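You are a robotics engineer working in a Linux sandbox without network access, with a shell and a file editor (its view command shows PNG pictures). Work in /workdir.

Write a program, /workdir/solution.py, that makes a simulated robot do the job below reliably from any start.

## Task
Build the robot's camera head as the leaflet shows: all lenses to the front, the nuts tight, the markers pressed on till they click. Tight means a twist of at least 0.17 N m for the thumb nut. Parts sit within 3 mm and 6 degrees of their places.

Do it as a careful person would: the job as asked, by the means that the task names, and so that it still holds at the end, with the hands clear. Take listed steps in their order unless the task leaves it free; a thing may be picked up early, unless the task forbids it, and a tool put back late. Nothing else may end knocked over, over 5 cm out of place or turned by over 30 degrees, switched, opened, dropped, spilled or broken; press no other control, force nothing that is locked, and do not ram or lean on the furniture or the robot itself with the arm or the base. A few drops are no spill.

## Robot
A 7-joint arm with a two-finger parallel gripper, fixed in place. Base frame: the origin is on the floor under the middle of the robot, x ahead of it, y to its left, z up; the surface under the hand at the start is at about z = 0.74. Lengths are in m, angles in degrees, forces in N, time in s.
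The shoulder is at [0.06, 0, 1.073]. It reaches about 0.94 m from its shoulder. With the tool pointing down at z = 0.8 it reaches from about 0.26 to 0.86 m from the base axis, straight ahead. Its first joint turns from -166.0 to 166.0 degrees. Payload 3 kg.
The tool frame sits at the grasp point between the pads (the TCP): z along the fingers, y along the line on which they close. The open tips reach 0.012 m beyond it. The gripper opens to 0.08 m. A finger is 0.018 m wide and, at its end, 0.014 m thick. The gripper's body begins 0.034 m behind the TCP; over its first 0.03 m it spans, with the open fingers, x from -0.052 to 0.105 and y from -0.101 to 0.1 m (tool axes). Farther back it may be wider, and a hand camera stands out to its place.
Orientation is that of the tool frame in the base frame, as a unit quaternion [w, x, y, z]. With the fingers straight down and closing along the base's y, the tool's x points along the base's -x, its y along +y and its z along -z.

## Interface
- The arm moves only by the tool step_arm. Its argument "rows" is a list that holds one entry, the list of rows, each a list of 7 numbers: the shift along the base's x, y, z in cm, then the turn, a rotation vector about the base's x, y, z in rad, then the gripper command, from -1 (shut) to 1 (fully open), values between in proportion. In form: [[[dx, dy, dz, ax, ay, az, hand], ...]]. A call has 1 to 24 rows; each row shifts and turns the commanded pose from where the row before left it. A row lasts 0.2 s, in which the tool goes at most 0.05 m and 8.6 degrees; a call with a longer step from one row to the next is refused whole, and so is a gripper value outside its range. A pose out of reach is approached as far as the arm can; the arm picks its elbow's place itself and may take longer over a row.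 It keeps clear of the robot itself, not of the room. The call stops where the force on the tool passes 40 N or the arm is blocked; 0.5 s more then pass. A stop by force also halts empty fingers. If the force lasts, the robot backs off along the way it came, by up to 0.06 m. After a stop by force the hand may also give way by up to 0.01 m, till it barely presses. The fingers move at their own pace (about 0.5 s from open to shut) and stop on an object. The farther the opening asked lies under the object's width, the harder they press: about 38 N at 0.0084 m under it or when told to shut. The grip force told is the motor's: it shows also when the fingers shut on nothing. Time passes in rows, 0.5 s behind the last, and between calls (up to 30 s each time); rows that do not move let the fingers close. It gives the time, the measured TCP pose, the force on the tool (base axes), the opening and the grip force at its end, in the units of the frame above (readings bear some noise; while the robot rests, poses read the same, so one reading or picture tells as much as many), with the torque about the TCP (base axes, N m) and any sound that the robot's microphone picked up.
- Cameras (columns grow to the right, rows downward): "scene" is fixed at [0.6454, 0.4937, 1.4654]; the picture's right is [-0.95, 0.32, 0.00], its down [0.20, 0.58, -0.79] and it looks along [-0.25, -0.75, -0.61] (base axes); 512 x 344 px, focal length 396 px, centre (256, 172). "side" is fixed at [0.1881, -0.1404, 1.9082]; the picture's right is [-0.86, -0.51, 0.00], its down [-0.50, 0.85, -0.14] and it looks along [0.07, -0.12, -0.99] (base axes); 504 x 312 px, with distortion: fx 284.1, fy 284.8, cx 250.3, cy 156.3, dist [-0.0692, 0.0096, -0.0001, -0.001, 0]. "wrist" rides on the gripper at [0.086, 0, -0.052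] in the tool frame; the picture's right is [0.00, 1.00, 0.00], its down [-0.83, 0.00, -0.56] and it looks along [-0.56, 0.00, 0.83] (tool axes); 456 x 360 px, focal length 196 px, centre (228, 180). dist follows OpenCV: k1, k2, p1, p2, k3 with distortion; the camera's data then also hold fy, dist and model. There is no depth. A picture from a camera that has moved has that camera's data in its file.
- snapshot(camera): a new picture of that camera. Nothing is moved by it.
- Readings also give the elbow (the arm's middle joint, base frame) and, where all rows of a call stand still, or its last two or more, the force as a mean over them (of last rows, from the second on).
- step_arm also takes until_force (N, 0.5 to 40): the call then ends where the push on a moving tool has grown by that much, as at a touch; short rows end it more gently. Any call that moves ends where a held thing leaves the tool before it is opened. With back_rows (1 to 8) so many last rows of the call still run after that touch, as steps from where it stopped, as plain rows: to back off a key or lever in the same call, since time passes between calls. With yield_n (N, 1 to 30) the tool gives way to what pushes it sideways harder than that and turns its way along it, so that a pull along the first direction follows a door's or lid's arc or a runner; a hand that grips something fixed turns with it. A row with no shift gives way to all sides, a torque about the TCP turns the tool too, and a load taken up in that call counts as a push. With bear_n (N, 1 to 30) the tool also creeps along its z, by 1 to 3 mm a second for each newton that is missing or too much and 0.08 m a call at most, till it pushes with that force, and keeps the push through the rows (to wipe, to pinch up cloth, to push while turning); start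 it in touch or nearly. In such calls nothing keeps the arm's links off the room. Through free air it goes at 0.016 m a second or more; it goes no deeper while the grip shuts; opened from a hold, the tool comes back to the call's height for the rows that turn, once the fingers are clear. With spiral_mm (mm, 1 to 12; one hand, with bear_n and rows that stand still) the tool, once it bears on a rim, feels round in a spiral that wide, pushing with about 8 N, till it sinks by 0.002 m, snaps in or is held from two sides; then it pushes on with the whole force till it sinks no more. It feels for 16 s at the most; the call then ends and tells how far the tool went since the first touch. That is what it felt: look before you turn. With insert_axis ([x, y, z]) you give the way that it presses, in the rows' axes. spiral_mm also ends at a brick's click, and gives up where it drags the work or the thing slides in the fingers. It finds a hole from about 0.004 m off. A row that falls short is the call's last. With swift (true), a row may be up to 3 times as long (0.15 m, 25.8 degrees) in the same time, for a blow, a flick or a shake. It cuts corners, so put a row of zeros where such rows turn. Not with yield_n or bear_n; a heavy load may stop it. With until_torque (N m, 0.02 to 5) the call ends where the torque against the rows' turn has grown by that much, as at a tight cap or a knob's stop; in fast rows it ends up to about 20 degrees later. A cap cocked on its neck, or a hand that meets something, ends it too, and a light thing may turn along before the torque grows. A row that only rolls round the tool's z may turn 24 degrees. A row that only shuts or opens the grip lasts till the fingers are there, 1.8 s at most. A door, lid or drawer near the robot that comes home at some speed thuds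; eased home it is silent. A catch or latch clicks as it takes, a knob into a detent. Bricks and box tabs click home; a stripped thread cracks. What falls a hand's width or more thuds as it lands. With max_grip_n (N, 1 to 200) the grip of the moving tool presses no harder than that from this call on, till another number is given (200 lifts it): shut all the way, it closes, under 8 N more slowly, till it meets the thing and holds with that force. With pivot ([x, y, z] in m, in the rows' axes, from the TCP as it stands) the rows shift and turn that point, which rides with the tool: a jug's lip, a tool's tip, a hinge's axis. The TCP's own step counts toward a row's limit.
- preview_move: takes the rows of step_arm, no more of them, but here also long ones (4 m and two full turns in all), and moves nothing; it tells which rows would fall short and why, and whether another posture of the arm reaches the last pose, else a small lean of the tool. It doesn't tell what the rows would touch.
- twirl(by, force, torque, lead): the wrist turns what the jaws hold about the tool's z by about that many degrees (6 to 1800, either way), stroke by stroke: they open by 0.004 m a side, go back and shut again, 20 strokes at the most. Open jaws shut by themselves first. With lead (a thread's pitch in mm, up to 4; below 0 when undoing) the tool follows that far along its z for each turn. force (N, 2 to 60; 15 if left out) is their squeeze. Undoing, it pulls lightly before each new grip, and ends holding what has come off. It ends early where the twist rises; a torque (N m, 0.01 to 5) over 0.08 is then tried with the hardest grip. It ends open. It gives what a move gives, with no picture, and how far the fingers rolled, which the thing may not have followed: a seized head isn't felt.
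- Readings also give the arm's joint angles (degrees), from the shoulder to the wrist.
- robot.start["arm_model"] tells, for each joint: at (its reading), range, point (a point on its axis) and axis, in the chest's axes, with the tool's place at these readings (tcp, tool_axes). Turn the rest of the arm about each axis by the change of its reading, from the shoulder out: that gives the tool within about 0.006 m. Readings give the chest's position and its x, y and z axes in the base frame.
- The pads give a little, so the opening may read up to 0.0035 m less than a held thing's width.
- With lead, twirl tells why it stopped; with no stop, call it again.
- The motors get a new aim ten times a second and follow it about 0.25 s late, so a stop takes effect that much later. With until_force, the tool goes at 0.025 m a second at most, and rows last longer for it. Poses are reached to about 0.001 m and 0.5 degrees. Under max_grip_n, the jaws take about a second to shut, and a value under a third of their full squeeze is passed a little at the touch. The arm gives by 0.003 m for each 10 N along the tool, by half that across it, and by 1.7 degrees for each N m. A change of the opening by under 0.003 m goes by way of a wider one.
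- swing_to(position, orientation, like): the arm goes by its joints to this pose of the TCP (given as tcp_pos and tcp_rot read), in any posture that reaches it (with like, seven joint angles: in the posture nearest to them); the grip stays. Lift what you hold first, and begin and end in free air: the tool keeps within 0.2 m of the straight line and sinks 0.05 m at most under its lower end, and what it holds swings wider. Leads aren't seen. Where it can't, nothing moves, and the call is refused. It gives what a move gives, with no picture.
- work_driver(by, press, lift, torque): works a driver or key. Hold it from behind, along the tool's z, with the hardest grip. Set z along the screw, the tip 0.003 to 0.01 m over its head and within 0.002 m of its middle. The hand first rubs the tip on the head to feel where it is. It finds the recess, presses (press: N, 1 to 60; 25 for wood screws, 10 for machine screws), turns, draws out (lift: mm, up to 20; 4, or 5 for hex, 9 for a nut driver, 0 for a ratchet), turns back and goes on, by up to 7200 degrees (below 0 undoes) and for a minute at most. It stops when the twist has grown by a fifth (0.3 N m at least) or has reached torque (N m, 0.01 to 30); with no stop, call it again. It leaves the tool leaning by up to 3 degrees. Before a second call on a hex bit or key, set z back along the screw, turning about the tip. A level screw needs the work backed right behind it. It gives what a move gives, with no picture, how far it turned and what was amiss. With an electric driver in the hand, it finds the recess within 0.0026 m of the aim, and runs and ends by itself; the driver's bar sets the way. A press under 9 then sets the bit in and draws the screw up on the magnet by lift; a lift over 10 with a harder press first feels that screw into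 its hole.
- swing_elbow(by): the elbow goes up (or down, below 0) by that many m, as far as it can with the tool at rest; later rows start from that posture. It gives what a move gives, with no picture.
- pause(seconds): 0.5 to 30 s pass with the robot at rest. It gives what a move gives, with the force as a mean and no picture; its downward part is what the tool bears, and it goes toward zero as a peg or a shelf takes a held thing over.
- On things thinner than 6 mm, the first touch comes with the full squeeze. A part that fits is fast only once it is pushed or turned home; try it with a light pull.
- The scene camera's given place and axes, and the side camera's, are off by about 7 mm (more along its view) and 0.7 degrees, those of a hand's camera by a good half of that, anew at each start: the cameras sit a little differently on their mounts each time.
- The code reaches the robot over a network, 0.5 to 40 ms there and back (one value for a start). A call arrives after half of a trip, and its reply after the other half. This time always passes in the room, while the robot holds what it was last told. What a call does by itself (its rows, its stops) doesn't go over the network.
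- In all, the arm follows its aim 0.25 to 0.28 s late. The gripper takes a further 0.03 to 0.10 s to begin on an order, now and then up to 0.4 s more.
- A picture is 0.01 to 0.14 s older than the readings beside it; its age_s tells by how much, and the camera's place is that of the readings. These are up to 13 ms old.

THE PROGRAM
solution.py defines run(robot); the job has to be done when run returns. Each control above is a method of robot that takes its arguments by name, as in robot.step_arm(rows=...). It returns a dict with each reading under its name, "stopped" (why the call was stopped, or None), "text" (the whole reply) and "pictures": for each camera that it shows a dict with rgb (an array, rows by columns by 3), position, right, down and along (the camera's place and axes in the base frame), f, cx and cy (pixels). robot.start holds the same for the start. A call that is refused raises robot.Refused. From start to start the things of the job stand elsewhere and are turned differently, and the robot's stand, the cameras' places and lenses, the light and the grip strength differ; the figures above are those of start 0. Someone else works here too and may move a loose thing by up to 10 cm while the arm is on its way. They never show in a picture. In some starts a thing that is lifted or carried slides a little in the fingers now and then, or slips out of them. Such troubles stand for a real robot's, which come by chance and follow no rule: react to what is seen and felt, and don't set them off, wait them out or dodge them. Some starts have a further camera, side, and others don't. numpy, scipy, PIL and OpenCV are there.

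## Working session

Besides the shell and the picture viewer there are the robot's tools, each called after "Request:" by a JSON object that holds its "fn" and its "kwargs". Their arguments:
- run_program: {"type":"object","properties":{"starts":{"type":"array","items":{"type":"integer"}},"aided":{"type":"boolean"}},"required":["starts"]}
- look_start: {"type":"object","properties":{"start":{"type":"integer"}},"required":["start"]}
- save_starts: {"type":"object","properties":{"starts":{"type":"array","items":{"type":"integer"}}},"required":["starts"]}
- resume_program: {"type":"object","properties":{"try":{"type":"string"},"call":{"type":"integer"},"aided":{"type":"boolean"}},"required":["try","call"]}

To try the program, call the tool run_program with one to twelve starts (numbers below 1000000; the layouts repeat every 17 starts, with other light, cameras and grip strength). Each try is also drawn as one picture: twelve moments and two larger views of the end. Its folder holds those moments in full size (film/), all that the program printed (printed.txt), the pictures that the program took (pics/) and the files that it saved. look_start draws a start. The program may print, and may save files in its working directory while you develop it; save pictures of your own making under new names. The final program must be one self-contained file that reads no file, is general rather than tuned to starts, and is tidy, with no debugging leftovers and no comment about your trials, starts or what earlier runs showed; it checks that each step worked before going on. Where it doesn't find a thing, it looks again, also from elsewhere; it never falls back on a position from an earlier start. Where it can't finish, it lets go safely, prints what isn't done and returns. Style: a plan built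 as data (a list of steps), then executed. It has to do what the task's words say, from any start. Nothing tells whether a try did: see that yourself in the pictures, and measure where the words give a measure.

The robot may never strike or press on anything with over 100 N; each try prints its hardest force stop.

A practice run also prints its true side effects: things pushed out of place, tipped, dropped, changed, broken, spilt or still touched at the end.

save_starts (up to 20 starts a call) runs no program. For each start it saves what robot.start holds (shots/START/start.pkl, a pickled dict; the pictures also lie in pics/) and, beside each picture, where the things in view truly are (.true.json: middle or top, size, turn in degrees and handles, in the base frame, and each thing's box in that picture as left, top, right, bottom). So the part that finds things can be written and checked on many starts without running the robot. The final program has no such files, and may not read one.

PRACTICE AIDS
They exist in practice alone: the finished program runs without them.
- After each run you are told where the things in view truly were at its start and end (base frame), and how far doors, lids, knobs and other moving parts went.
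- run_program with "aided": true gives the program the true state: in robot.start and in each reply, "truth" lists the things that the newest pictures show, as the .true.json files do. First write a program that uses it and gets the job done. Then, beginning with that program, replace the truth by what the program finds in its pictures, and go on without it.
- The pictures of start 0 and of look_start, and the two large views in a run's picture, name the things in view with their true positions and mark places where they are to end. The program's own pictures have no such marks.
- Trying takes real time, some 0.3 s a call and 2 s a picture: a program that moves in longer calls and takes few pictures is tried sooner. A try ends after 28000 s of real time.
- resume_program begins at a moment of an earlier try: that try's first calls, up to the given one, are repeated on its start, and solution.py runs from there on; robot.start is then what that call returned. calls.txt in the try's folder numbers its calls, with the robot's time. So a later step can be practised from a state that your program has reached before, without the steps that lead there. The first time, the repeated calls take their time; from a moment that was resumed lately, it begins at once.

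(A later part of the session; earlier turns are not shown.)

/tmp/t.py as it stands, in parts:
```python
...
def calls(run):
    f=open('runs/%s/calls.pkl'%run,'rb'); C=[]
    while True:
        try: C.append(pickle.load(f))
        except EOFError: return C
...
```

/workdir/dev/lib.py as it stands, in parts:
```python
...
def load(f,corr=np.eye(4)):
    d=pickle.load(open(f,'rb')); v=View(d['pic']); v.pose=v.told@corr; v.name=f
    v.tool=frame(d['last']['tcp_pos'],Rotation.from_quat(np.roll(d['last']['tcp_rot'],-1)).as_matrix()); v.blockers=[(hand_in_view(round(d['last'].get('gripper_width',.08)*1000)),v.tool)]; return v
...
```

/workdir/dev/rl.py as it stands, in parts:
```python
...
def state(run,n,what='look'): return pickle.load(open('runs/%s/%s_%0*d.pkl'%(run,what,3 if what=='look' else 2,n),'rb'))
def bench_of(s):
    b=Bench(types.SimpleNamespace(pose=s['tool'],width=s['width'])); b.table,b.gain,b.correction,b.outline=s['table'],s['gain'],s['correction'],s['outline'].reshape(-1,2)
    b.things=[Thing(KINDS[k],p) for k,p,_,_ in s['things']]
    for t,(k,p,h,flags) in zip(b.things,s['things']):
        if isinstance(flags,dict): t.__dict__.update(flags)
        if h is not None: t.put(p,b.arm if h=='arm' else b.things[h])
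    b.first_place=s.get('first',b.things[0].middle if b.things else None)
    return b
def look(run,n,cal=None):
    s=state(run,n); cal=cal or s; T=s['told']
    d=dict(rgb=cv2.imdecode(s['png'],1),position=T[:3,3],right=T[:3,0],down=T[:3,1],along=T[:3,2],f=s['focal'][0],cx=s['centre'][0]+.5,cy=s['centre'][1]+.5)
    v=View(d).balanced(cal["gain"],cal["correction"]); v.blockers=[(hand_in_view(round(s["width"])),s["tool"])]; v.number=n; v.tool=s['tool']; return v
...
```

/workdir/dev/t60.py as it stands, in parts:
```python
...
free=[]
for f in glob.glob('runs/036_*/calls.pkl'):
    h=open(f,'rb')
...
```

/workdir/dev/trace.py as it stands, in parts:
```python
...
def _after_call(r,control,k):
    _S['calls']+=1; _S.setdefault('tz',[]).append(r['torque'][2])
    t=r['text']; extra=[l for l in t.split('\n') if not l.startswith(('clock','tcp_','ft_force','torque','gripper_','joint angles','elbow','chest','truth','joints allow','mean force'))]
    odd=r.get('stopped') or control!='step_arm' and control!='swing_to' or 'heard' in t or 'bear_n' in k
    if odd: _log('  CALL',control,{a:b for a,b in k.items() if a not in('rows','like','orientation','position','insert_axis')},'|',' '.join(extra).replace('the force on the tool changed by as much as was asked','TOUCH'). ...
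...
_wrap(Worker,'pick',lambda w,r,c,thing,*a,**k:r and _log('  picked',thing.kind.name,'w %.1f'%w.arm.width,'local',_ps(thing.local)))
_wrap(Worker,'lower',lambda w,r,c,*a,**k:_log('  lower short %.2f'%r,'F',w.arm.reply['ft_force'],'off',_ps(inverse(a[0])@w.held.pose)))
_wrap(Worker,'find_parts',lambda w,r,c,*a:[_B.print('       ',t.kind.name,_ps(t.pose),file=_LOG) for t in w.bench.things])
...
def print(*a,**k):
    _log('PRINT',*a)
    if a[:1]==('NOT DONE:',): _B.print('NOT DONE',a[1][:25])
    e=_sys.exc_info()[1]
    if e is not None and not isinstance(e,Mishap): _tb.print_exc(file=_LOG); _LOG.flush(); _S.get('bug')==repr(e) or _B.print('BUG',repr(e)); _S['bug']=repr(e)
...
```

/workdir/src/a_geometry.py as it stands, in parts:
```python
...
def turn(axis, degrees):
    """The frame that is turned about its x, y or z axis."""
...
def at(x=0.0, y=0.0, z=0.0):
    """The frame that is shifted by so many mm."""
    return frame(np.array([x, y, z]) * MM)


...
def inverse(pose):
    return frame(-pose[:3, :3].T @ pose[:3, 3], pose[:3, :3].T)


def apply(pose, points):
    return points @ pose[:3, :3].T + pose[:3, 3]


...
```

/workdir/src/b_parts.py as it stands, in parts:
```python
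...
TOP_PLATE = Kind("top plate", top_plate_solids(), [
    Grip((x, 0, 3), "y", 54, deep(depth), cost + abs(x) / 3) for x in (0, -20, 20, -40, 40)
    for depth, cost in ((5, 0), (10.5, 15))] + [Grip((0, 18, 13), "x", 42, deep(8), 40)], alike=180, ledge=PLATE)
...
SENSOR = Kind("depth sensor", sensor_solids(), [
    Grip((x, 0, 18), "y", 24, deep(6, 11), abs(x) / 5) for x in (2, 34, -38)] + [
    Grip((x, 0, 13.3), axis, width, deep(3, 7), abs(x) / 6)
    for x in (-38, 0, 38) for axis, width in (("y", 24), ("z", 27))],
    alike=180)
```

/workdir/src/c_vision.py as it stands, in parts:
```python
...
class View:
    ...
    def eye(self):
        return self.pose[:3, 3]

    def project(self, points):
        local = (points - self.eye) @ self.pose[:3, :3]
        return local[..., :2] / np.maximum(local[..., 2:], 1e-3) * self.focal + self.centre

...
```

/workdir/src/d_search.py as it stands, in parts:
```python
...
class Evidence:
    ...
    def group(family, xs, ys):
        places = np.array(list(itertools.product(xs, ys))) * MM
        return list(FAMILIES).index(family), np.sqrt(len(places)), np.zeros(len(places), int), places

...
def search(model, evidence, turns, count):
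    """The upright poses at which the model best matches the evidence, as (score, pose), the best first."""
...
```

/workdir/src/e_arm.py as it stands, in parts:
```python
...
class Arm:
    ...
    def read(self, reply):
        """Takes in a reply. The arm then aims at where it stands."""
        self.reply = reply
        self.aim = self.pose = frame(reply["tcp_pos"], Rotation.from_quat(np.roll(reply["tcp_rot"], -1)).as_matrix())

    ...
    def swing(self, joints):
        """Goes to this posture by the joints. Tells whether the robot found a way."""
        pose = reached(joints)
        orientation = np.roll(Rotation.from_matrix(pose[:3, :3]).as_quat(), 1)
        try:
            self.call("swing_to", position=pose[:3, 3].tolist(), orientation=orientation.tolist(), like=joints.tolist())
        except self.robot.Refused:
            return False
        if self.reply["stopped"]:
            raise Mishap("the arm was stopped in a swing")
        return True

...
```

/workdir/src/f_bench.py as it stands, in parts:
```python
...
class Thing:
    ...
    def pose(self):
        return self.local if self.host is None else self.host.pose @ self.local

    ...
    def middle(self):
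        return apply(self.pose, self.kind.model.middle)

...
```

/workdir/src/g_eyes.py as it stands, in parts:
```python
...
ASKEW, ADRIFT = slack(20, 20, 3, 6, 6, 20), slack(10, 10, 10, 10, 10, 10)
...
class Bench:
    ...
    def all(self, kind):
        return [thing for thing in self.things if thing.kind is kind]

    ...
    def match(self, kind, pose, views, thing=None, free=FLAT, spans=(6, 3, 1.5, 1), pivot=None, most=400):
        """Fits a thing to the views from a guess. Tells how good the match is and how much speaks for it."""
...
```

View /workdir/v/b.png

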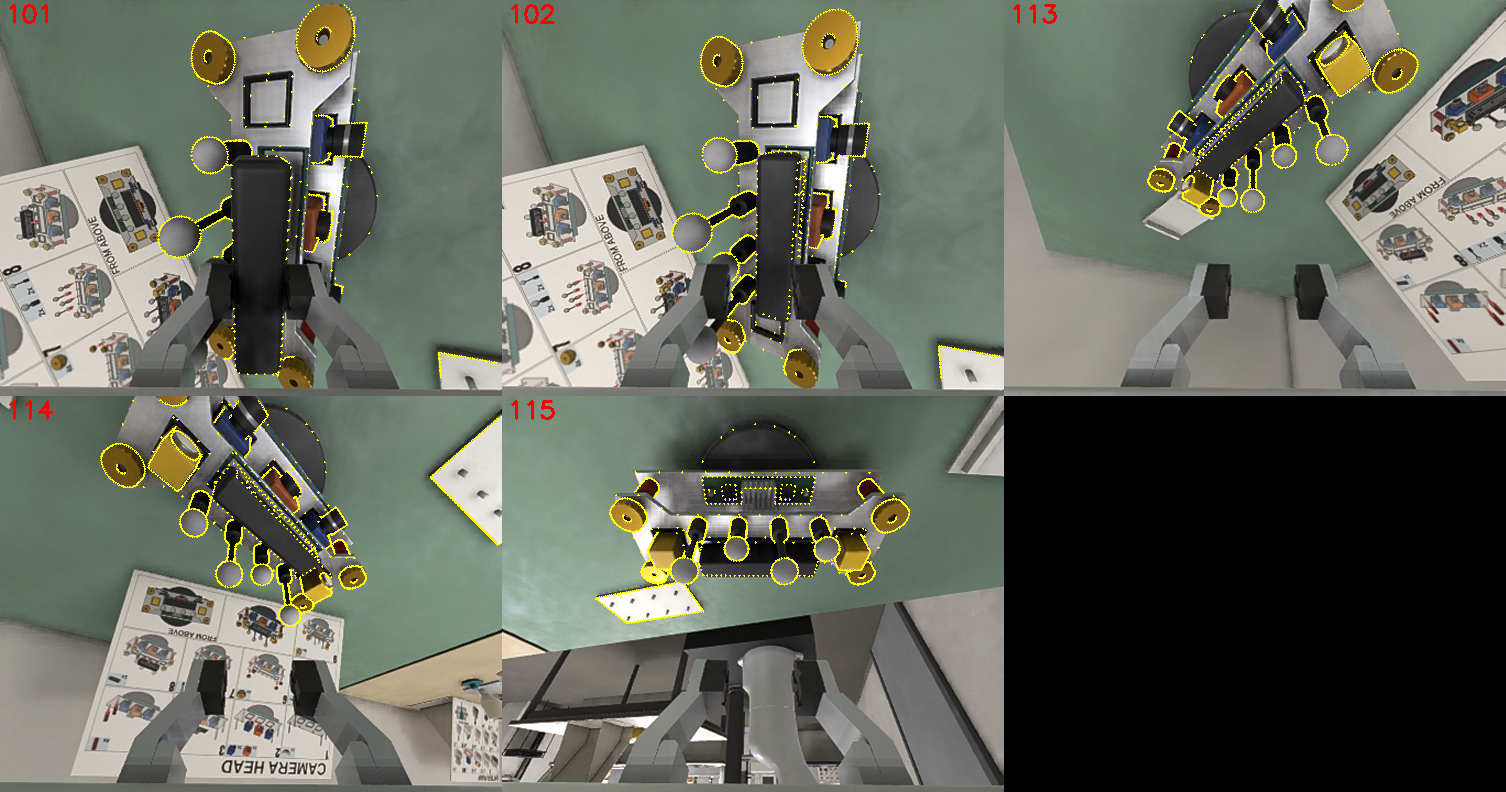

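```bash
cd /workdir && cat dev/rl.py; python - <<'E'
exec(open('dev/rl.py').read())
import glob
ims=[]
for run,ns in (('037_start151',(102,113,114,115)),('037_start148',None)):
    if ns is None:
        L=sorted(glob.glob('runs/'+run+'/look_*.pkl')); n=len(L)
        import re
        t=open('runs/'+run+'/log.txt').read()
        k=[int(x) for x in re.findall(r'match depth sensor \[(\d+)\]',t)][-1]
        ns=(k,n-2,n-1,n)
    row=[]
    for n in ns:
        v=look(run,n); b=bench_of(state(run,n)); s=b.all(SENSOR)[0]
        c=v.project(s.middle[None])[0].astype(int)
        im=np.pad(v.raw.astype('u1'),((100,100),(100,100),(0,0)))[c[1]+20:c[1]+180,c[0]+20:c[0]+180]
        im=(255*(im/255.)**.7).astype('u1')
        row.append(cv2.resize(im[...,::-1],None,fx=2.5,fy=2.5,interpolation=cv2.INTER_CUBIC))
    ims.append(np.hstack(row))
cv2.imwrite('v/a.png',np.vstack(ims))
E
for d in runs/037_* runs/036_*; do echo "$d: $(awk '/STEP [0-9]+ depth sensor/{f=1} /done: depth sensor/{f=0} f' $d/log.txt | grep -E "until_force': 2|lower short|match depth" | tail -4 | sed -E 's/ +/ /g; s/CALL step_arm//; s/ T \[[^]]*\]//; s/ F \[[^]]*\]//' | cut -d' ' -f4- | tr '\n' ';' | sed 's/stopped in//; s/lower short/ls/g;s/match depth sensor//; s/{.until_force.: 2} |//') $(grep "ways depth sensor" $d/log.txt | tail -1 | sed -E 's/.*s (q [0-9.]+ e [0-9]+).* d (\[[^]]*\]).*/\1 \2/')"; done | sed 's/runs.//'
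```

```text
"""offline access to traced runs"""
exec(open('dev/lib.py').read())
import types,os
KINDS={k:v for k,v in globals().items() if isinstance(v,Kind)}
def state(run,n,what='look'): return pickle.load(open('runs/%s/%s_%0*d.pkl'%(run,what,3 if what=='look' else 2,n),'rb'))
def bench_of(s):
    b=Bench(types.SimpleNamespace(pose=s['tool'],width=s['width'])); b.table,b.gain,b.correction,b.outline=s['table'],s['gain'],s['correction'],s['outline'].reshape(-1,2)
    b.things=[Thing(KINDS[k],p) for k,p,_,_ in s['things']]
    for t,(k,p,h,flags) in zip(b.things,s['things']):
        if isinstance(flags,dict): t.__dict__.update(flags)
        if h is not None: t.put(p,b.arm if h=='arm' else b.things[h])
    b.first_place=s.get('first',b.things[0].middle if b.things else None)
    return b
def look(run,n,cal=None):
    s=state(run,n); cal=cal or s; T=s['told']
    d=dict(rgb=cv2.imdecode(s['png'],1),position=T[:3,3],right=T[:3,0],down=T[:3,1],along=T[:3,2],f=s['focal'][0],cx=s['centre'][0]+.5,cy=s['centre'][1]+.5)
    v=View(d).balanced(cal["gain"],cal["correction"]); v.blockers=[(hand_in_view(round(s["width"])),s["tool"])]; v.number=n; v.tool=s['tool']; return v
def show(run,ns,kinds=None,s=2,cols=3,out='v/a.png',nxt=0):
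    ims=[]
    for n in ns:
        v=look(run,n); b=bench_of(state(run,n+nxt)); im=cv2.resize(v.rgb.clip(0,255).astype('u1')[...,::-1],None,fx=s,fy=s,interpolation=cv2.INTER_CUBIC)
        for t in b.things:
            if t.kind is LEAFLET or (kinds is not None and t.kind not in kinds): continue
            o=visible_outline(v,t.kind.model,t.pose,b.neighbours(t.kind,t.pose,[t]),most=600)
            for q in v.project(apply(t.pose,o.points)): cv2.circle(im,tuple(np.round((q+.5)*s*8-4).astype(int)),4,(0,255,255),-1,shift=3)
        cv2.putText(im,str(n),(5,22),0,.8,(0,0,255),2); ims.append(im)
    ims+=[ims[0]*0]*(-len(ims)%cols); cv2.imwrite(out,np.vstack([np.hstack(ims[i:i+cols]) for i in range(0,len(ims),cols)]))
037_start144: ls -0.22 off [-0.2 -0.3 -0.1|-0.0 0.1 -0.1];   row 14: TOUCH z 867.2 w 23.5;ls -0.32 off [-0.0 0.7 -0.7|0.0 0.0 0.0]; [102] q 0.66 e 101 d [-0.0 -0.6 0.0|0.0 0.0 0.4]; q 0.85 e 401 [0.6 -1.0 -0.4|-1.9 -0.3 -0.1]
037_start145: ls -0.18 off [0.1 -0.4 -0.0|-0.2 0.2 0.2];   row 11: TOUCH z 866.5 w 23.3;ls 0.05 off [-0.2 0.5 -0.2|0.1 0.2 -0.3]; [100] q 0.71 e 125 d [-0.0 -1.0 0.0|0.0 0.0 -0.5]; q 0.73 e 279 [-0.3 -1.7 -0.3|-2.5 0.0 0.2]
037_start146: ls -0.10 off [0.8 1.3 -0.7|0.1 0.2 0.3];   row 13: TOUCH z 867.5 w 23.4;ls -0.10 off [0.1 0.4 -0.3|-0.0 -0.1 0.1]; [104] q 0.77 e 144 d [0.5 -1.0 0.0|0.0 0.0 -0.5]; q 0.83 e 385 [0.1 -1.1 -0.1|-1.6 -0.2 0.0]
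037_start147: ls -0.32 off [0.4 0.4 -0.5|0.1 0.0 -0.2];   row 10: TOUCH z 867.7 w 23.5;ls -0.19 off [-0.0 0.7 -0.6|0.1 -0.0 0.3]; [100] q 0.63 e 101 d [0.0 -0.1 0.0|0.0 0.0 -0.3]; q 0.95 e 209 [-0.0 0.0 0.0|0.0 0.0 -0.0]
037_start148: ls -0.02 off [0.2 -0.2 0.1|-0.0 0.1 -0.1];   row 4: TOUCH z 865.7 w 23.6;ls 0.18 off [0.1 0.4 0.0|0.0 -0.0 -0.1]; [105] q 0.65 e 93 d [0.1 -0.5 0.0|0.0 0.0 0.6]; q 0.80 e 374 [0.2 -1.2 0.3|-1.9 0.8 0.4]
037_start149: ls -0.53 off [-1.0 0.2 -0.7|0.1 0.0 0.7];   row 10: TOUCH z 867.0 w 23.4;ls -0.42 off [-0.0 0.4 -0.7|0.1 -0.1 -0.2]; [110] q 0.74 e 108 d [0.1 -1.1 0.0|0.0 0.0 0.5]; q 0.79 e 317 [0.7 -1.0 -0.6|-2.2 -0.2 -0.0]
037_start150: ls 0.12 off [-0.1 0.5 -0.1|0.1 0.1 0.3];   row 10: TOUCH z 865.5 w 23.7;ls 0.08 off [-0.2 1.1 -0.5|0.0 -0.2 -0.2]; [99] q 0.73 e 252 d [0.8 0.3 0.0|0.0 0.0 0.2]; q 0.66 e 266 [-0.3 0.0 -0.4|-0.7 -0.1 0.0]
037_start151: ls -0.17 off [0.2 0.6 -0.5|-0.1 0.0 -0.1];   row 5: TOUCH z 867.3 w 23.4;ls -0.47 off [0.1 0.0 -0.5|0.0 0.0 0.0]; [102] q 0.52 e 38 d [0.0 -1.4 0.0|0.0 0.0 0.1]; q 0.59 e 166 [-0.2 -2.2 -0.4|-2.2 0.3 0.0]
037_start152: ls -0.34 off [-0.5 -0.5 -0.1|0.1 -0.3 -0.2];   row 10: TOUCH z 867.6 w 23.3;ls -0.04 off [0.1 0.9 -0.5|0.1 0.1 -0.0]; [104] q 0.70 e 132 d [-0.3 -0.5 0.0|0.0 0.0 0.0]; q 0.73 e 333 [-0.1 -0.3 -0.1|-0.2 0.2 -0.1]
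037_start153: ls 0.18 off [-1.0 0.6 -0.1|0.0 0.1 -0.1];   row 12: TOUCH z 866.4 w 23.4;ls 1.20 off [0.8 1.0 0.9|-0.1 0.0 -0.1]; [100] q 0.59 e 32 d [-0.3 1.6 0.0|0.0 0.0 -0.8]; q 0.61 e 243 [0.2 -0.4 0.3|-2.0 0.6 0.4]
037_start154: ls -0.07 off [0.2 0.2 -0.2|-0.1 -0.6 -0.1];   row 3: TOUCH z 867.5 w 23.6;ls 0.10 off [-0.1 0.3 -0.1|-0.2 0.2 -0.0]; [135] q 0.70 e 152 d [0.2 0.6 0.0|0.0 0.0 0.2]; q 0.71 e 261 [-0.8 -0.8 -0.8|-3.6 0.2 -0.0]
037_start159: ls -0.34 off [0.3 -0.5 -0.1|-0.3 -0.1 -0.2];   row 11: TOUCH z 867.2 w 23.1;ls -0.34 off [0.1 0.2 -0.5|0.0 0.0 0.0]; [101] q 0.73 e 166 d [-0.6 -0.0 0.0|0.0 0.0 -0.1]; q 0.74 e 352 [0.6 -0.3 0.1|-0.2 -0.1 -0.0]
036_start132: ls -0.02 off [-1.3 -1.0 0.5|0.1 -0.1 -0.2];  stops so far: 1, the hardest at 40 N  row 9: TOUCH z 866.0 w 23.7;ls -0.32 off [-0.2 0.8 -0.7|0.0 0.0 0.0]; [108] q 0.68 e 123 d [-0.3 0.2 0.0|0.0 0.0 0.4]; q 0.66 e 254 [0.0 0.4 -0.0|0.4 -0.2 0.1]
036_start133: ls -0.36 off [0.3 -0.4 -0.2|-0.3 -0.2 0.1];   row 11: TOUCH z 868.0 w 23.3;ls -0.03 off [0.1 0.9 -0.5|0.1 -0.2 0.2]; [99] q 0.69 e 206 d [1.2 0.6 0.0|0.0 0.0 0.2]; q 0.69 e 289 [0.1 0.4 0.1|-0.4 -0.1 -0.0]
036_start134: ls 0.23 off [-0.8 -1.8 1.1|-0.1 0.1 -0.1];   row 5: TOUCH z 866.8 w 23.4;ls -0.04 off [0.1 0.6 -0.4|0.1 -0.1 -0.1]; [100] q 0.78 e 201 d [-0.6 0.5 0.0|0.0 0.0 -0.0]; q 0.70 e 269 [-0.6 -0.7 -0.4|-2.6 -0.3 -0.0]
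036_start135: ls -0.33 off [-0.3 -0.5 -0.1|0.0 0.0 -0.1];   row 9: TOUCH z 866.0 w 23.5;ls -0.33 off [-0.0 0.3 -0.5|0.0 0.0 0.0]; [100] q 0.59 e 81 d [0.1 -0.5 0.0|0.0 0.0 0.3]; q 0.81 e 385 [0.6 -0.8 -0.5|-1.3 -0.5 -0.1]
036_start136: ls -0.49 off [-1.9 -0.6 -0.2|-0.1 0.4 0.5];   row 5: TOUCH z 866.4 w 23.6;ls -0.24 off [-0.3 -1.1 0.2|0.0 0.0 0.0]; [102] q 0.79 e 66 d [-1.4 0.8 0.0|0.0 0.0 -0.4]; q 0.74 e 327 [0.4 -1.7 -0.1|-2.5 0.1 -0.3]
036_start137: ls -0.09 off [0.2 -0.3 0.0|0.1 -0.2 0.6];   row 11: TOUCH z 867.2 w 23.5;ls 0.24 off [0.1 0.6 -0.0|-0.1 -0.1 0.0]; [120] q 0.82 e 222 d [0.8 0.7 0.0|0.0 0.0 0.1]; q 0.72 e 253 [0.6 -1.2 -0.7|-4.0 0.2 -0.0]
036_start138: ls -0.25 off [0.5 -0.6 0.0|0.3 0.1 0.2];   row 8: TOUCH z 868.3 w 23.6;ls 0.15 off [0.1 0.6 -0.1|0.3 0.1 -0.2]; [98] q 0.68 e 113 d [-0.1 0.6 0.0|0.0 0.0 0.1]; q 0.68 e 286 [0.4 0.3 -0.1|-0.7 -0.0 -0.0]
036_start139: ls -0.24 off [0.1 2.7 -1.6|0.3 0.1 0.3];   row 6: TOUCH z 866.8 w 23.4;ls -0.42 off [-0.4 -0.0 -0.4|0.0 0.0 0.1]; [99] q 0.62 e 91 d [-0.2 -0.8 0.0|0.0 0.0 -0.7]; q 0.80 e 371 [-0.7 -1.2 -0.5|-1.6 0.0 -0.3]
036_start140: ls -0.39 off [-0.3 -0.6 -0.1|0.0 0.3 0.5];   row 2: TOUCH z 866.8 w 23.6;ls -0.49 off [0.2 -0.8 -0.1|0.0 0.0 0.1]; [109] q 0.72 e 107 d [-0.2 -1.2 0.0|0.0 0.0 1.0]; q 0.70 e 215 [0.7 -1.1 -0.4|-2.4 -0.0 0.3]
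036_start141: ls -0.24 off [-0.7 0.1 -0.3|0.3 -0.1 0.1];   row 5: TOUCH z 865.8 w 23.5;ls -0.14 off [-0.1 0.2 -0.3|0.0 0.0 0.0]; [116] q 0.82 e 143 d [-0.9 -0.8 0.0|0.0 0.0 0.3]; q 0.83 e 376 [-0.6 -1.1 0.2|-1.4 0.1 0.0]
036_start142: ls 0.01 off [-1.1 0.9 -0.4|0.2 -0.2 0.2];   row 14: TOUCH z 867.3 w 23.7;ls -0.05 off [-0.5 0.5 -0.3|-0.0 0.3 0.0]; [117] q 0.71 e 111 d [-0.8 -0.7 0.0|0.0 0.0 0.7]; q 0.77 e 345 [-0.8 -0.2 -0.1|-0.3 0.0 0.1]
036_start143: ls -0.09 off [0.2 -0.6 0.2|-0.2 -0.1 0.1];   row 11: TOUCH z 867.2 w 23.5;ls 2.06 off [-0.2 1.2 1.7|0.1 0.0 -0.0]; [98] q 0.61 e 96 d [0.0 0.6 0.0|0.0 0.0 -0.1]; q 0.67 e 205 [-0.8 0.4 -0.0|-0.2 0.2 0.2]
```

View /workdir/v/a.png

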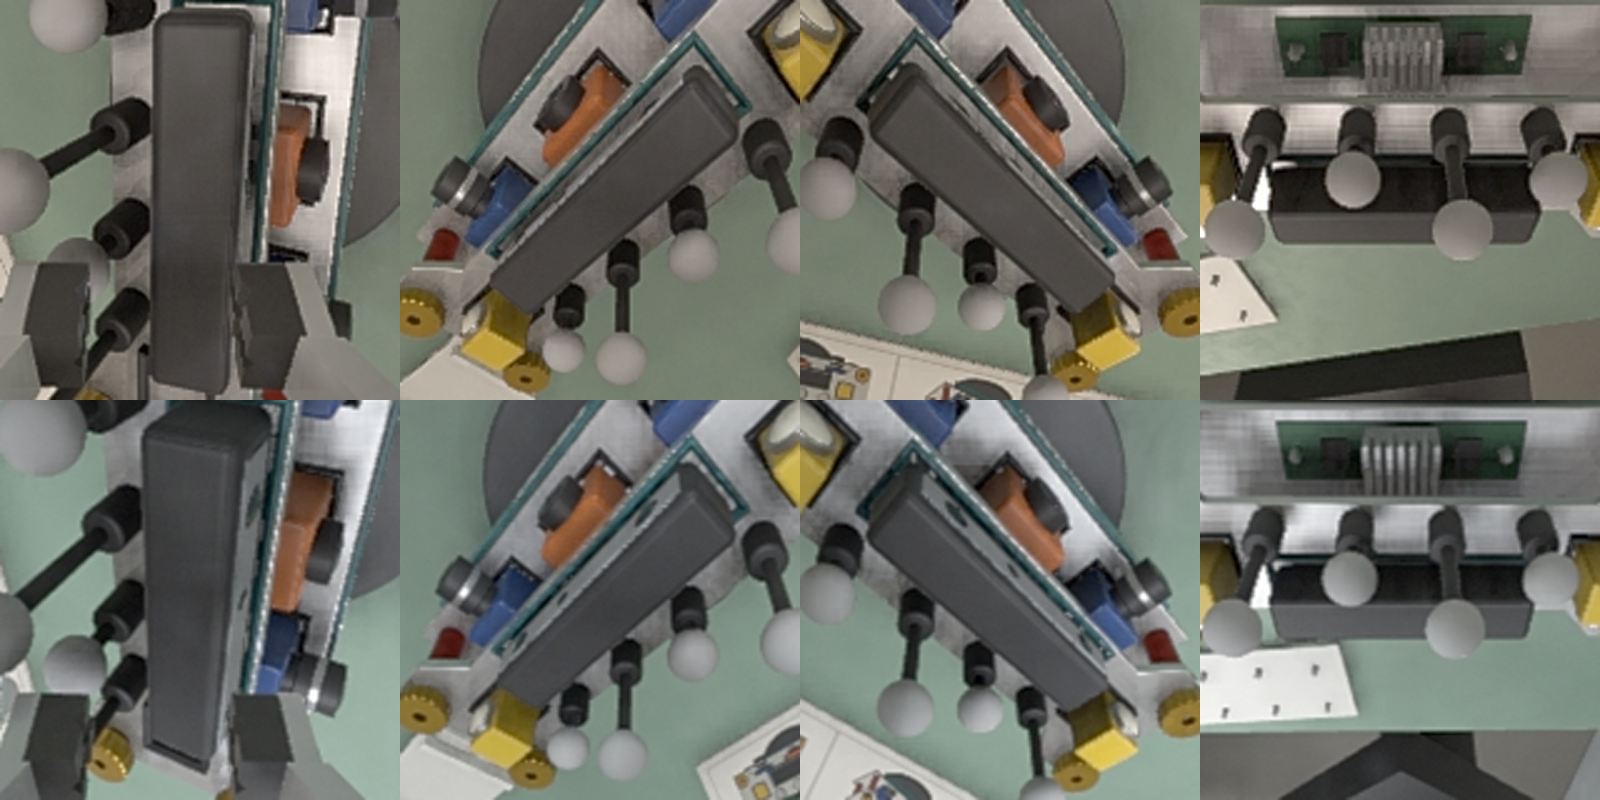

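```bash
cd /workdir && sed -n 292,330p src/h_job.py; cat src/e_arm.py | sed -n 60,169p
```

```text
    def check_hold(self, view):
        """Finds out how the held part has slid between the pads or swung on them. Tells whether it has stayed put."""
        thing, closing = self.held, self.arm.pose[:3, 1]
        level = unit(np.cross(closing, UP))
        pivot = frame(apply(thing.pose, self.pinch), np.c_[level, closing, np.cross(level, closing)])
        swivels = thing.kind in (SHORT_MARKER, LONG_MARKER)

        def seen(slide, free):
            guess = pivot @ slide @ inverse(pivot) @ thing.pose
            return self.bench.match(thing.kind, guess, [view], thing, free, pivot=pivot)

        still, best = seen(np.eye(4), slack()), seen(np.eye(4), slack(0, 0, 5, 8 * swivels, 8))
        if best.quality < GOOD:
            swings = [turn(axis, angle) for axis in ("xy" if swivels else "y") for angle in (0, -10, 10, -22, 22)]
            slides = [at(z=-drop) @ swing for drop in (0, 5, 10) for swing in swings]
            slid = max((seen(slide, slack(1, 0, 5, 8 * swivels, 8)) for slide in slides), key=lambda way: way.quality)
            best = slid if slid.quality > best.quality + 0.15 else best
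        if best.quality < SURE / 2:
            raise Mishap(f"the {thing.kind.name} has slid far in the fingers")
        if best.quality < still.quality + 0.2 or np.less(apart(best.pose, thing.pose), (2.2, 7)).all():
            return True
        thing.put(best.pose, self.arm)
        return False

    def lower(self, goal, force, beyond=3.0):
        """Lowers the held part till it bears on something. Tells how many mm it stays above the goal."""
        tool = goal @ inverse(self.held.local)
        heights = np.arange(self.arm.pose[2, 3] - tool[2, 3] - 2.2 * MM, -beyond * MM, -2.2 * MM)
        self.arm.aim = self.arm.pose
        self.arm.follow([shifted(tool, z * UP) for z in [*heights, -beyond * MM]], until_force=force)
        return self.short_of(goal)

    def short_of(self, goal):
        return (self.held.pose - goal)[2, 3] / MM

    def let_go(self, pose, host=None):
        """Opens the fingers and draws them back from the part, which is then taken to have this pose."""
        thing, self.held = self.held, None
    side = np.where(arm[:, 2, 0] < 0, 1, -1)
    j1 = np.arctan2(side * arm[:, 1, 2], side * arm[:, 0, 2])
    j2, j3 = side * np.arccos(arm[:, 2, 2].clip(-1, 1)), np.arctan2(side * arm[:, 2, 1], -side * arm[:, 2, 0])
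    joints = wrap(np.degrees([j1, j2, j3, j4, j5, j6, j7]).T - MIDRANGE) + MIDRANGE
    good = (arm[:, :, 1] @ sideways > 0) & (stretch < 1) & ((LOWEST < joints) & (joints < HIGHEST)).all(1)

    if good.any():
        elbow = arm @ (MM * np.array([ELBOW_OFFSET, 0, UPPER_ARM]))
        bulge = wrist + 75 * MM * hand[:, :, 1]
        bones = np.array([0 * elbow, elbow, bulge, flange + 0 * elbow, pose[:3, 3] - SHOULDER + 0 * elbow])[..., :2]
        spine = SHOULDER[:2] + bones[:-1] + np.multiply.outer(np.arange(6) / 5, bones[1:] - bones[:-1])
        good &= ((spine - MAST) ** 2).sum(-1).min((0, 1)) > 0.11 ** 2
    cost = (joints[:, 4] / 25) ** 2 + (arm[:, 2, 1] / 0.35) ** 2 + (joints[:, 2] / 45) ** 2
    return joints, np.where(good, cost, np.inf)


def posture(pose):
    """The easiest joint angles that reach the pose with room to spare, and their strain: or None and infinity."""
    joints, costs = postures(pose)
    best = costs.argmin()
    return joints[best] if costs[best] < np.inf else None, costs[best]


def blend(a, b, share):
    """The pose on the straight way from a to b."""
    rotation = Rotation.from_rotvec(share * rotation_between(a, b)).as_matrix() @ a[:3, :3]
    return frame(a[:3, 3] + share * (b[:3, 3] - a[:3, 3]), rotation)


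def straight(a, b, step=30 * MM):
    count = max(np.linalg.norm(b[:3, 3] - a[:3, 3]) / step, np.linalg.norm(rotation_between(a, b)) / 0.1, 1)
    count = int(np.ceil(count))
    return [blend(a, b, (k + 1) / count) for k in range(count)]


def apart(a, b):
    """The distance in mm and the angle in degrees between two poses."""
    return np.linalg.norm(a[:3, 3] - b[:3, 3]) / MM, np.degrees(np.linalg.norm(rotation_between(a, b)))


class Arm:
    """Moves the tool and keeps its latest readings."""

    def __init__(self, robot):
        self.robot, self.opening, self.clicked = robot, FULL_OPENING, False
        self.read(robot.start)

    def read(self, reply):
        """Takes in a reply. The arm then aims at where it stands."""
        self.reply = reply
        self.aim = self.pose = frame(reply["tcp_pos"], Rotation.from_quat(np.roll(reply["tcp_rot"], -1)).as_matrix())

    @property
    def joints(self):
        return np.array(self.reply["joint angles"], float)

    @property
    def width(self):
        return self.reply["gripper_width"] / MM

    @property
    def empty(self):
        return self.opening == 0 and self.width < 3

    def call(self, control, **arguments):
        """Runs one of the robot's controls and listens for a marker that snaps on or pops off."""
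        self.read(getattr(self.robot, control)(**arguments))
        for sound in re.findall("snap|pop", str(self.reply.get("heard", ""))):
            self.clicked = sound == "snap"
        if self.empty:
            raise Mishap("the fingers have shut on nothing")
        return self.reply

    def follow(self, poses, **options):
        """Goes through the poses, one a row. Tells whether it got through without a stop."""
        hand = float(np.clip(2 * self.opening / FULL_OPENING - 1, -1, 1))
        for first in range(0, len(poses), 24):
            part = poses[first:first + 24]
            rows = [[*(100 * (b[:3, 3] - a[:3, 3])).tolist(), *rotation_between(a, b).tolist(), hand]
                    for a, b in itertools.pairwise([self.aim, *part])]
            if self.call("step_arm", rows=[rows], **options)["stopped"]:
                return False
            self.aim = part[-1]
        return True

    def move(self, pose, step=30 * MM, **options):
        """Goes straight to the pose from where the readings say that the tool is."""
        self.aim = self.pose
        return self.follow(straight(self.aim, pose, step), **options)

    def bear(self, force, **options):
        """Presses straight down with this force."""
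        self.follow([self.aim] * 8, bear_n=force, insert_axis=[0, 0, -1], **options)
        self.aim = self.pose

    def swing(self, joints):
        """Goes to this posture by the joints. Tells whether the robot found a way."""
        pose = reached(joints)
        orientation = np.roll(Rotation.from_matrix(pose[:3, :3]).as_quat(), 1)
        try:
            self.call("swing_to", position=pose[:3, 3].tolist(), orientation=orientation.tolist(), like=joints.tolist())
        except self.robot.Refused:
            return False
        if self.reply["stopped"]:
            raise Mishap("the arm was stopped in a swing")
        return True

    def grip(self, opening, **options):
        self.opening = opening
        self.follow([self.aim], **options)
```

```bash
cd /workdir && cat dev/lib.py | head -20; cat > dev/perch.py <<'E'
exec(open('dev/rl.py').read())
import glob,re,sys
def ps(p):
    r=Rotation.from_matrix(p[:3,:3]).as_euler('xyz',degrees=True); return '[%.1f %.1f %.1f|%.1f %.1f %.1f]'%(*(p[:3,3]*1e3),*r)
for d in sorted(glob.glob('runs/037_*')+glob.glob('runs/036_*')):
    run=d[5:]; t=open(d+'/log.txt').read()
    m=re.findall(r'ways depth sensor \[(\d+), (\d+), (\d+)\]',t)
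    if not m or 'NOT DONE' in t: continue
    ns=[int(x) for x in m[-1]]; views=[look(run,n) for n in ns]; b=bench_of(state(run,34 if run<'037' and False else (34 if run>='037' else 32),'step')); s=b.all(SENSOR)[0]
    out=[]
    for g in (np.eye(4), at(y=-9)@turn('x',12)@at(y=11.7), at(y=9)@turn('x',-12)@at(y=-11.7)):
        r=b.match(SENSOR,s.pose@g,views,s,ASKEW); out.append('q%.2f e%4.0f %-32s'%(r.quality,r.evidence,ps(inverse(s.pose)@r.pose)))
    print(run[-3:],*out)
E
python dev/perch.py
```

```text
import glob,pickle,sys,time,json
for _f in sorted(glob.glob('/workdir/src/*.py')): exec(compile(open(_f).read(),_f,'exec'))
def load(f,corr=np.eye(4)):
    d=pickle.load(open(f,'rb')); v=View(d['pic']); v.pose=v.told@corr; v.name=f
    v.tool=frame(d['last']['tcp_pos'],Rotation.from_quat(np.roll(d['last']['tcp_rot'],-1)).as_matrix()); v.blockers=[(hand_in_view(round(d['last'].get('gripper_width',.08)*1000)),v.tool)]; return v
def rectify(v,pose,z,xr,yr,s=4,grid=10):
    X,Y=np.meshgrid(np.arange(xr[0],xr[1],1/s),np.arange(yr[1],yr[0],-1/s))
    im=cv2.remap(v.rgb,v.project(apply(pose,np.stack([X,Y,X*0+z],-1)*MM)).astype('f4'),None,cv2.INTER_CUBIC).clip(0,255).astype('u1')[...,::-1].copy()
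    if grid:
      for a in range(int(np.ceil(xr[0]/grid))*grid,xr[1],grid):
        for b in range(int(np.ceil(yr[0]/grid))*grid,yr[1],grid): cv2.circle(im,(int((a-xr[0])*s),int((yr[1]-b)*s)),1+(a==0 or b==0),(0,0,255),-1)
    return im
def draw(v,items,s=3,pad=15,others=(),size=None):
    im=cv2.resize(v.rgb.clip(0,255).astype('u1')[...,::-1],None,fx=s,fy=s,interpolation=cv2.INTER_CUBIC); allp=[]
    for m,p in items:
        o=visible_outline(v,m,p,others,most=2000); px=v.project(apply(p,o.points)); allp.append(px)
        for q in px: cv2.circle(im,tuple(np.round((q+.5)*s*8-4).astype(int)),6,(0,255,255),-1,shift=3)
    P=np.vstack(allp)
    if size:
        c=(P.min(0)+P.max(0))/2 if len(P) else v.size/2
132 q0.66 e 254 [0.0 0.4 -0.0|0.4 -0.2 0.1]      q0.64 e 164 [0.2 7.6 3.8|22.6 -0.2 0.1]      q0.67 e 260 [-0.0 0.4 0.0|0.3 -0.2 0.1]     
133 q0.69 e 289 [0.1 0.4 0.1|-0.4 -0.1 -0.0]     q0.69 e 287 [0.1 0.4 0.1|-0.3 -0.1 -0.0]     q0.69 e 289 [0.1 0.3 0.1|-0.5 -0.1 -0.0]    
134 q0.70 e 269 [-0.6 -0.7 -0.4|-2.6 -0.3 -0.0]  q0.67 e 280 [-0.6 0.8 0.1|0.8 -0.1 0.0]      q0.70 e 272 [-0.6 -0.7 -0.4|-2.7 -0.3 -0.1] 
135 q0.81 e 385 [0.6 -0.8 -0.5|-1.3 -0.5 -0.1]   q0.81 e 386 [0.6 -0.7 -0.6|-1.2 -0.4 -0.1]   q0.80 e 385 [0.6 -0.8 -0.5|-1.4 -0.5 -0.1]  
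136 q0.74 e 327 [0.4 -1.7 -0.1|-2.5 0.1 -0.3]    q0.55 e 102 [0.2 7.0 3.2|23.0 0.1 -0.2]      q0.74 e 331 [0.4 -1.7 -0.1|-2.7 0.2 -0.3]   
137 q0.72 e 253 [0.6 -1.2 -0.7|-4.0 0.2 -0.0]    q0.62 e 173 [0.6 2.3 0.5|4.6 0.1 0.1]        q0.73 e 301 [0.7 0.6 -0.0|0.1 0.1 0.2]      
138 q0.68 e 286 [0.4 0.3 -0.1|-0.7 -0.0 -0.0]    q0.68 e 285 [0.4 0.4 -0.1|-0.6 -0.0 -0.0]    q0.68 e 286 [0.4 0.3 -0.1|-0.8 -0.0 -0.0]   
139 q0.80 e 371 [-0.7 -1.2 -0.5|-1.6 0.0 -0.3]   q0.73 e 230 [-0.5 7.2 4.2|24.5 0.1 -0.3]     q0.80 e 372 [-0.7 -1.2 -0.5|-1.6 0.0 -0.3]  
140 q0.70 e 215 [0.7 -1.1 -0.4|-2.4 -0.0 0.3]    q0.56 e 105 [0.2 7.2 4.4|19.3 -0.2 0.5]      q0.70 e 214 [0.7 -1.1 -0.4|-2.6 -0.0 0.3]   
141 q0.83 e 376 [-0.6 -1.1 0.2|-1.4 0.1 0.0]     q0.46 e  29 [-0.3 7.1 4.8|23.2 0.3 -0.3]     q0.83 e 376 [-0.6 -1.2 0.2|-1.4 0.1 0.0]    
142 q0.77 e 345 [-0.8 -0.2 -0.1|-0.3 0.0 0.1]    q0.76 e 341 [-0.8 -0.1 -0.1|-0.2 0.0 0.1]    q0.77 e 346 [-0.8 -0.2 -0.1|-0.4 0.0 0.1]   
143 q0.67 e 205 [-0.8 0.4 -0.0|-0.2 0.2 0.2]     q0.67 e 204 [-0.8 0.5 -0.0|0.0 0.2 0.2]      q0.67 e 204 [-0.8 0.4 -0.0|-0.4 0.2 0.2]    
144 q0.85 e 401 [0.6 -1.0 -0.4|-1.9 -0.3 -0.1]   q0.85 e 401 [0.6 -1.0 -0.4|-1.9 -0.3 -0.1]   q0.85 e 401 [0.6 -1.0 -0.4|-2.0 -0.3 -0.1]  
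145 q0.73 e 279 [-0.3 -1.7 -0.3|-2.5 0.0 0.2]    q0.73 e 278 [-0.3 -1.6 -0.3|-2.4 -0.0 0.2]   q0.73 e 279 [-0.3 -1.7 -0.3|-2.7 -0.0 0.1]  
146 q0.83 e 385 [0.1 -1.1 -0.1|-1.6 -0.2 0.0]    q0.83 e 380 [0.1 -1.0 -0.1|-1.5 -0.2 -0.0]   q0.83 e 384 [0.1 -1.1 -0.1|-1.7 -0.2 0.0]   
148 q0.80 e 374 [0.2 -1.2 0.3|-1.9 0.8 0.4]      q0.80 e 372 [0.2 -1.1 0.3|-1.8 0.8 0.4]      q0.79 e 374 [0.2 -1.2 0.3|-1.9 0.8 0.4]     
149 q0.79 e 317 [0.7 -1.0 -0.6|-2.2 -0.2 -0.0]   q0.66 e 218 [1.9 10.1 6.8|28.3 0.0 -0.0]     q0.79 e 319 [0.7 -1.0 -0.6|-2.3 -0.2 -0.0]  
150 q0.66 e 266 [-0.3 0.0 -0.4|-0.7 -0.1 0.0]    q0.67 e 266 [-0.3 0.1 -0.4|-0.6 -0.2 0.0]    q0.67 e 269 [-0.3 -0.0 -0.4|-0.9 -0.2 0.0]  
151 q0.59 e 166 [-0.2 -2.2 -0.4|-2.2 0.3 0.0]    q0.79 e 305 [0.0 6.4 4.3|21.1 0.5 0.3]       q0.59 e 166 [-0.2 -2.3 -0.4|-2.3 0.3 0.0]   
152 q0.73 e 333 [-0.1 -0.3 -0.1|-0.2 0.2 -0.1]   q0.71 e 316 [-0.1 -0.3 -0.1|-0.1 0.2 -0.1]   q0.74 e 338 [-0.1 -0.4 -0.1|-0.3 0.2 -0.1]  
153 q0.61 e 243 [0.2 -0.4 0.3|-2.0 0.6 0.4]      q0.64 e 264 [0.3 0.7 0.3|0.5 0.3 0.0]        q0.62 e 253 [0.1 -0.7 0.3|-2.9 0.6 0.4]     
154 q0.71 e 261 [-0.8 -0.8 -0.8|-3.6 0.2 -0.0]   q0.63 e 201 [-0.6 2.8 0.2|5.9 -0.1 0.1]      q0.71 e 264 [-0.8 -0.9 -0.8|-3.8 0.2 -0.0]  
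159 q0.74 e 352 [0.6 -0.3 0.1|-0.2 -0.1 -0.0]    q0.74 e 351 [0.6 -0.3 0.1|-0.2 -0.1 -0.0]    q0.74 e 352 [0.6 -0.3 0.1|-0.3 -0.1 -0.0]   
```

```bash
cd /workdir; cat dev/build.py; python - <<'E'
import pickle,re
exec(open('dev/rl.py').read())
for run in ('037_start151','037_start148','037_start154','037_start144'):
    t=open('runs/'+run+'/log.txt').read(); t=t[t.index('STEP 30'):]
    n=int(re.search(r"(\d+) +[\d.]+ +CALL step_arm \{'until_force': 2\}",t).group(1))
    f=open('runs/'+run+'/calls.pkl','rb'); C={}
    while True:
        try: c=pickle.load(f); C[c[0]]=c
        except EOFError: break
    b=bench_of(state(run,31,'step')); P=b.all(TOP_PLATE)[0].pose
    print(run)
    for k in range(n-2,n+3):
        r=C[k][3]; print('  ',k,np.round(apply(inverse(P),np.array(r['tcp_pos']))*1e3,2),np.round(np.array(r['ft_force'])@P[:3,:3],1),r['gripper_width'],r['stopped'] and r['stopped'][:30])
E
```

```text
"""build.py final | dev [stop_step] [extra.py] | resume RUN step_NN|look_NNN [stop_step] [extra.py]"""
import sys,glob,pickle,base64,zlib
src=''.join(open(f).read() for f in sorted(glob.glob('/workdir/src/*.py')))
a=sys.argv[1:]
extra=''.join(open(x).read() for x in a if x.endswith('.py')); a=[x for x in a if not x.endswith('.py')]
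if a[0]!='final':
    src+=open('/workdir/dev/trace.py').read()
    if a[0]=='dev' and len(a)>1: src+='\n_S["stop"]=%d\n'%int(a[1])
    if a[0]=='resume':
        s=pickle.load(open('/workdir/runs/%s/%s.pkl'%(a[1],a[2]),'rb')); s.pop('png',0); s.pop('truth',0)
        src+='\n_S["resume"]=_pk.loads(_zl.decompress(_b64.b64decode(%r)))\n_S["stop"]=%d\nBench.learn_table_=Bench.learn_table\nBench.learn_table=lambda b,v:b.learn_table_(v) if v else None\n'%(base64.b64encode(zlib.compress(pickle.dumps(s))).decode(),int(a[3]) if len(a)>3 else 99)
        src=src.replace('[View(robot.start["pictures"]["scene"])]','[]')
        print('resume at call',s['calls'])
    src+=extra
open('/workdir/solution.py','w').write(src); compile(src,'solution.py','exec'); print(len(src.split('\n')),'lines')
037_start151
   495 [ -1.21 -19.56  37.5 ] [0.2 0.1 0.9] 0.0234 stopped in row 6: the force on
   496 [ -1.4  -19.61  39.2 ] [ 0.1 -0.2  0.4] 0.0234 None
   497 [ -1.36 -20.94  38.7 ] [-0.9  0.6 -1.5] 0.0234 stopped in row 5: the force on
   498 [ -1.22 -20.7   37.2 ] [-1.   0.4 -0.4] 0.0234 stopped in row 2: the force on
   499 [ -1.14 -20.57  37.4 ] [-0.2 -1.   0.6] 0.0298 None
037_start148
   526 [  2.78 -21.02  35.7 ] [ 0.  -0.7  1.3] 0.0236 stopped in row 6: the force on
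   527 [  2.65 -21.31  37.6 ] [ 0.1  0.4 -0.9] 0.0236 None
   528 [  2.69 -23.29  37.4 ] [-3.  -0.6 -2.3] 0.0236 stopped in row 4: the force on
   529 [  2.75 -22.93  35.9 ] [-0.3  0.6  0.3] 0.0236 stopped in row 3: the force on
   530 [  3.24 -22.28  37.3 ] [-0.7  2.2  3.6] 0.0302 None
037_start154
   618 [  2.3  -20.58  37.4 ] [ 1.  -0.2  0. ] 0.0236 stopped in row 6: the force on
   619 [  2.42 -20.66  39.4 ] [-0.6  0.2 -0.8] 0.0236 None
   620 [  2.2  -21.11  39.  ] [ 2.2  0.5 -1.1] 0.0236 stopped in row 3: the force on
   621 [  2.22 -20.7   37.6 ] [0.8 0.2 0.6] 0.0236 stopped in row 3: the force on
   622 [  2.06 -20.43  37.8 ] [-1.5  0.8  0.3] 0.0297 None
037_start144
   535 [  1.82 -21.1   37.3 ] [-0.1 -0.8  1. ] 0.0235 stopped in row 6: the force on
   536 [  1.98 -20.82  38.9 ] [-0.  -0.3 -0.4] 0.0235 None
   537 [  2.21 -25.3   39.  ] [ 0.7  0.6 -0.1] 0.0235 stopped in row 14: the force o
   538 [  2.19 -24.38  37.2 ] [-0.4  1.1  0.1] 0.0235 stopped in row 3: the force on
   539 [  2.27 -24.31  37.2 ] [-0.3  0.4  0.2] 0.0298 None
```

```bash
cd /workdir && for d in runs/037_* runs/036_*; do echo "$d $(grep -m1 "until_force': 2" $d/log.txt | sed -E 's/.*(row [0-9]+).*(F \[[^]]*\]).*(z [0-9.]+).*/\1 \2 \3/') $(grep calibrate $d/log.txt | sed -E 's/.*calibrate (\w+) table ([0-9.]+).*/\1 \2/' | tr '\n' ' ')"; done; grep -n "until_force" src/*.py | cut -c1-170; grep -E "match (base|top plate)" runs/037_start151/log.txt | awk '{print $1,$4,$5,$0}' | grep -E "d \[-?([2-9]|[1-9][0-9])\.|d \[[^ ]* -?([2-9]|[1-9][0-9])\." | cut -c1-140
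```

```text
runs/037_start144 row 11 F [0.4, 1.2, 0.7] z 798.2 True 739.90 True 740.20 
runs/037_start145 row 10 F [0.3, 0.2, 0.4] z 798.5 True 740.38 True 740.50 
runs/037_start146 row 11 F [0.0, -0.6, 0.5] z 798.5 True 740.89 True 740.50 
runs/037_start147 row 10 F [0.2, 0.3, 1.0] z 798.4 True 740.47 True 740.40 
runs/037_start148 row 9 F [-0.2, 0.3, 0.4] z 798.3 True 740.25 True 740.30 
runs/037_start149 row 9 F [-1.0, 1.1, 0.6] z 798.6 True 740.09 True 740.60 
runs/037_start150 row 11 F [0.8, -0.1, 0.7] z 798.3 True 740.52 True 740.30 
runs/037_start151 row 11 F [-0.8, 0.3, 0.5] z 798.6 True 740.30 True 740.60 
runs/037_start152 row 10 F [0.2, 0.6, 0.0] z 798.4 True 740.00 True 740.40 
runs/037_start153 row 10 F [0.0, 0.2, 0.1] z 798.5 True 740.78 True 740.50 
runs/037_start154 row 11 F [0.2, -0.6, 0.1] z 798.5 True 740.28 True 740.50 
runs/037_start159 row 10 F [0.1, -0.4, 0.6] z 798.4 True 740.65 True 740.40 
runs/036_start132 row 12 F [-1.7, -0.9, 4.4] z 798.2 True 740.29 True 740.20 
runs/036_start133 row 11 F [-0.1, 0.7, 0.7] z 798.3 True 740.47 True 740.30 
runs/036_start134 row 9 F [-0.4, 0.9, 0.3] z 798.2 True 740.41 True 740.20 
runs/036_start135 row 10 F [0.2, 0.5, 0.3] z 798.3 True 739.77 True 740.30 
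runs/036_start136 row 11 F [-0.7, 1.2, 0.0] z 798.5 True 740.18 True 740.50 
runs/036_start137 row 10 F [-0.5, -0.1, -0.4] z 798.3 True 739.70 True 740.30 
runs/036_start138 row 11 F [0.3, 0.0, -0.1] z 798.3 True 740.51 True 740.30 
runs/036_start139 row 10 F [0.4, 0.2, 0.2] z 798.5 True 740.09 True 740.50 
runs/036_start140 row 10 F [0.2, 0.5, 0.3] z 798.4 True 740.15 True 740.40 
runs/036_start141 row 11 F [0.2, -0.2, 0.7] z 798.3 True 740.26 True 740.30 
runs/036_start142 row 11 F [-0.1, -0.5, 0.1] z 798.3 True 739.98 True 740.30 
runs/036_start143 row 10 F [0.4, 0.1, 0.4] z 798.2 True 740.25 True 740.20 
src/h_job.py:36:        if not self.arm.move(goal, until_force=8):
src/h_job.py:122:        missed = arm.follow([shifted(above, -z * MM * UP) for z in range(1, 17)], until_force=2)
src/h_job.py:251:                if arm.move(end, MM, until_force=force):
src/h_job.py:322:        self.arm.follow([shifted(tool, z * UP) for z in [*heights, -beyond * MM]], until_force=force)
src/h_job.py:378:        missed = arm.follow([shifted(arm.aim, k * 0.5 * MM * forward) for k in range(1, 18)], until_force=2)
src/h_job.py:503:            if not arm.move(shifted(arm.pose, -11 * MM * UP), 1.5 * MM, until_force=2):
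src/h_job.py:558:            arm.move(shifted(arm.pose, 25 * MM * UP), 5 * MM, until_force=20)
245 top plate  245  416.0   match top plate [64] q 0.74 e 404 d [-2.5 -2.9 0.0|0.0 0.0 0.7]
```

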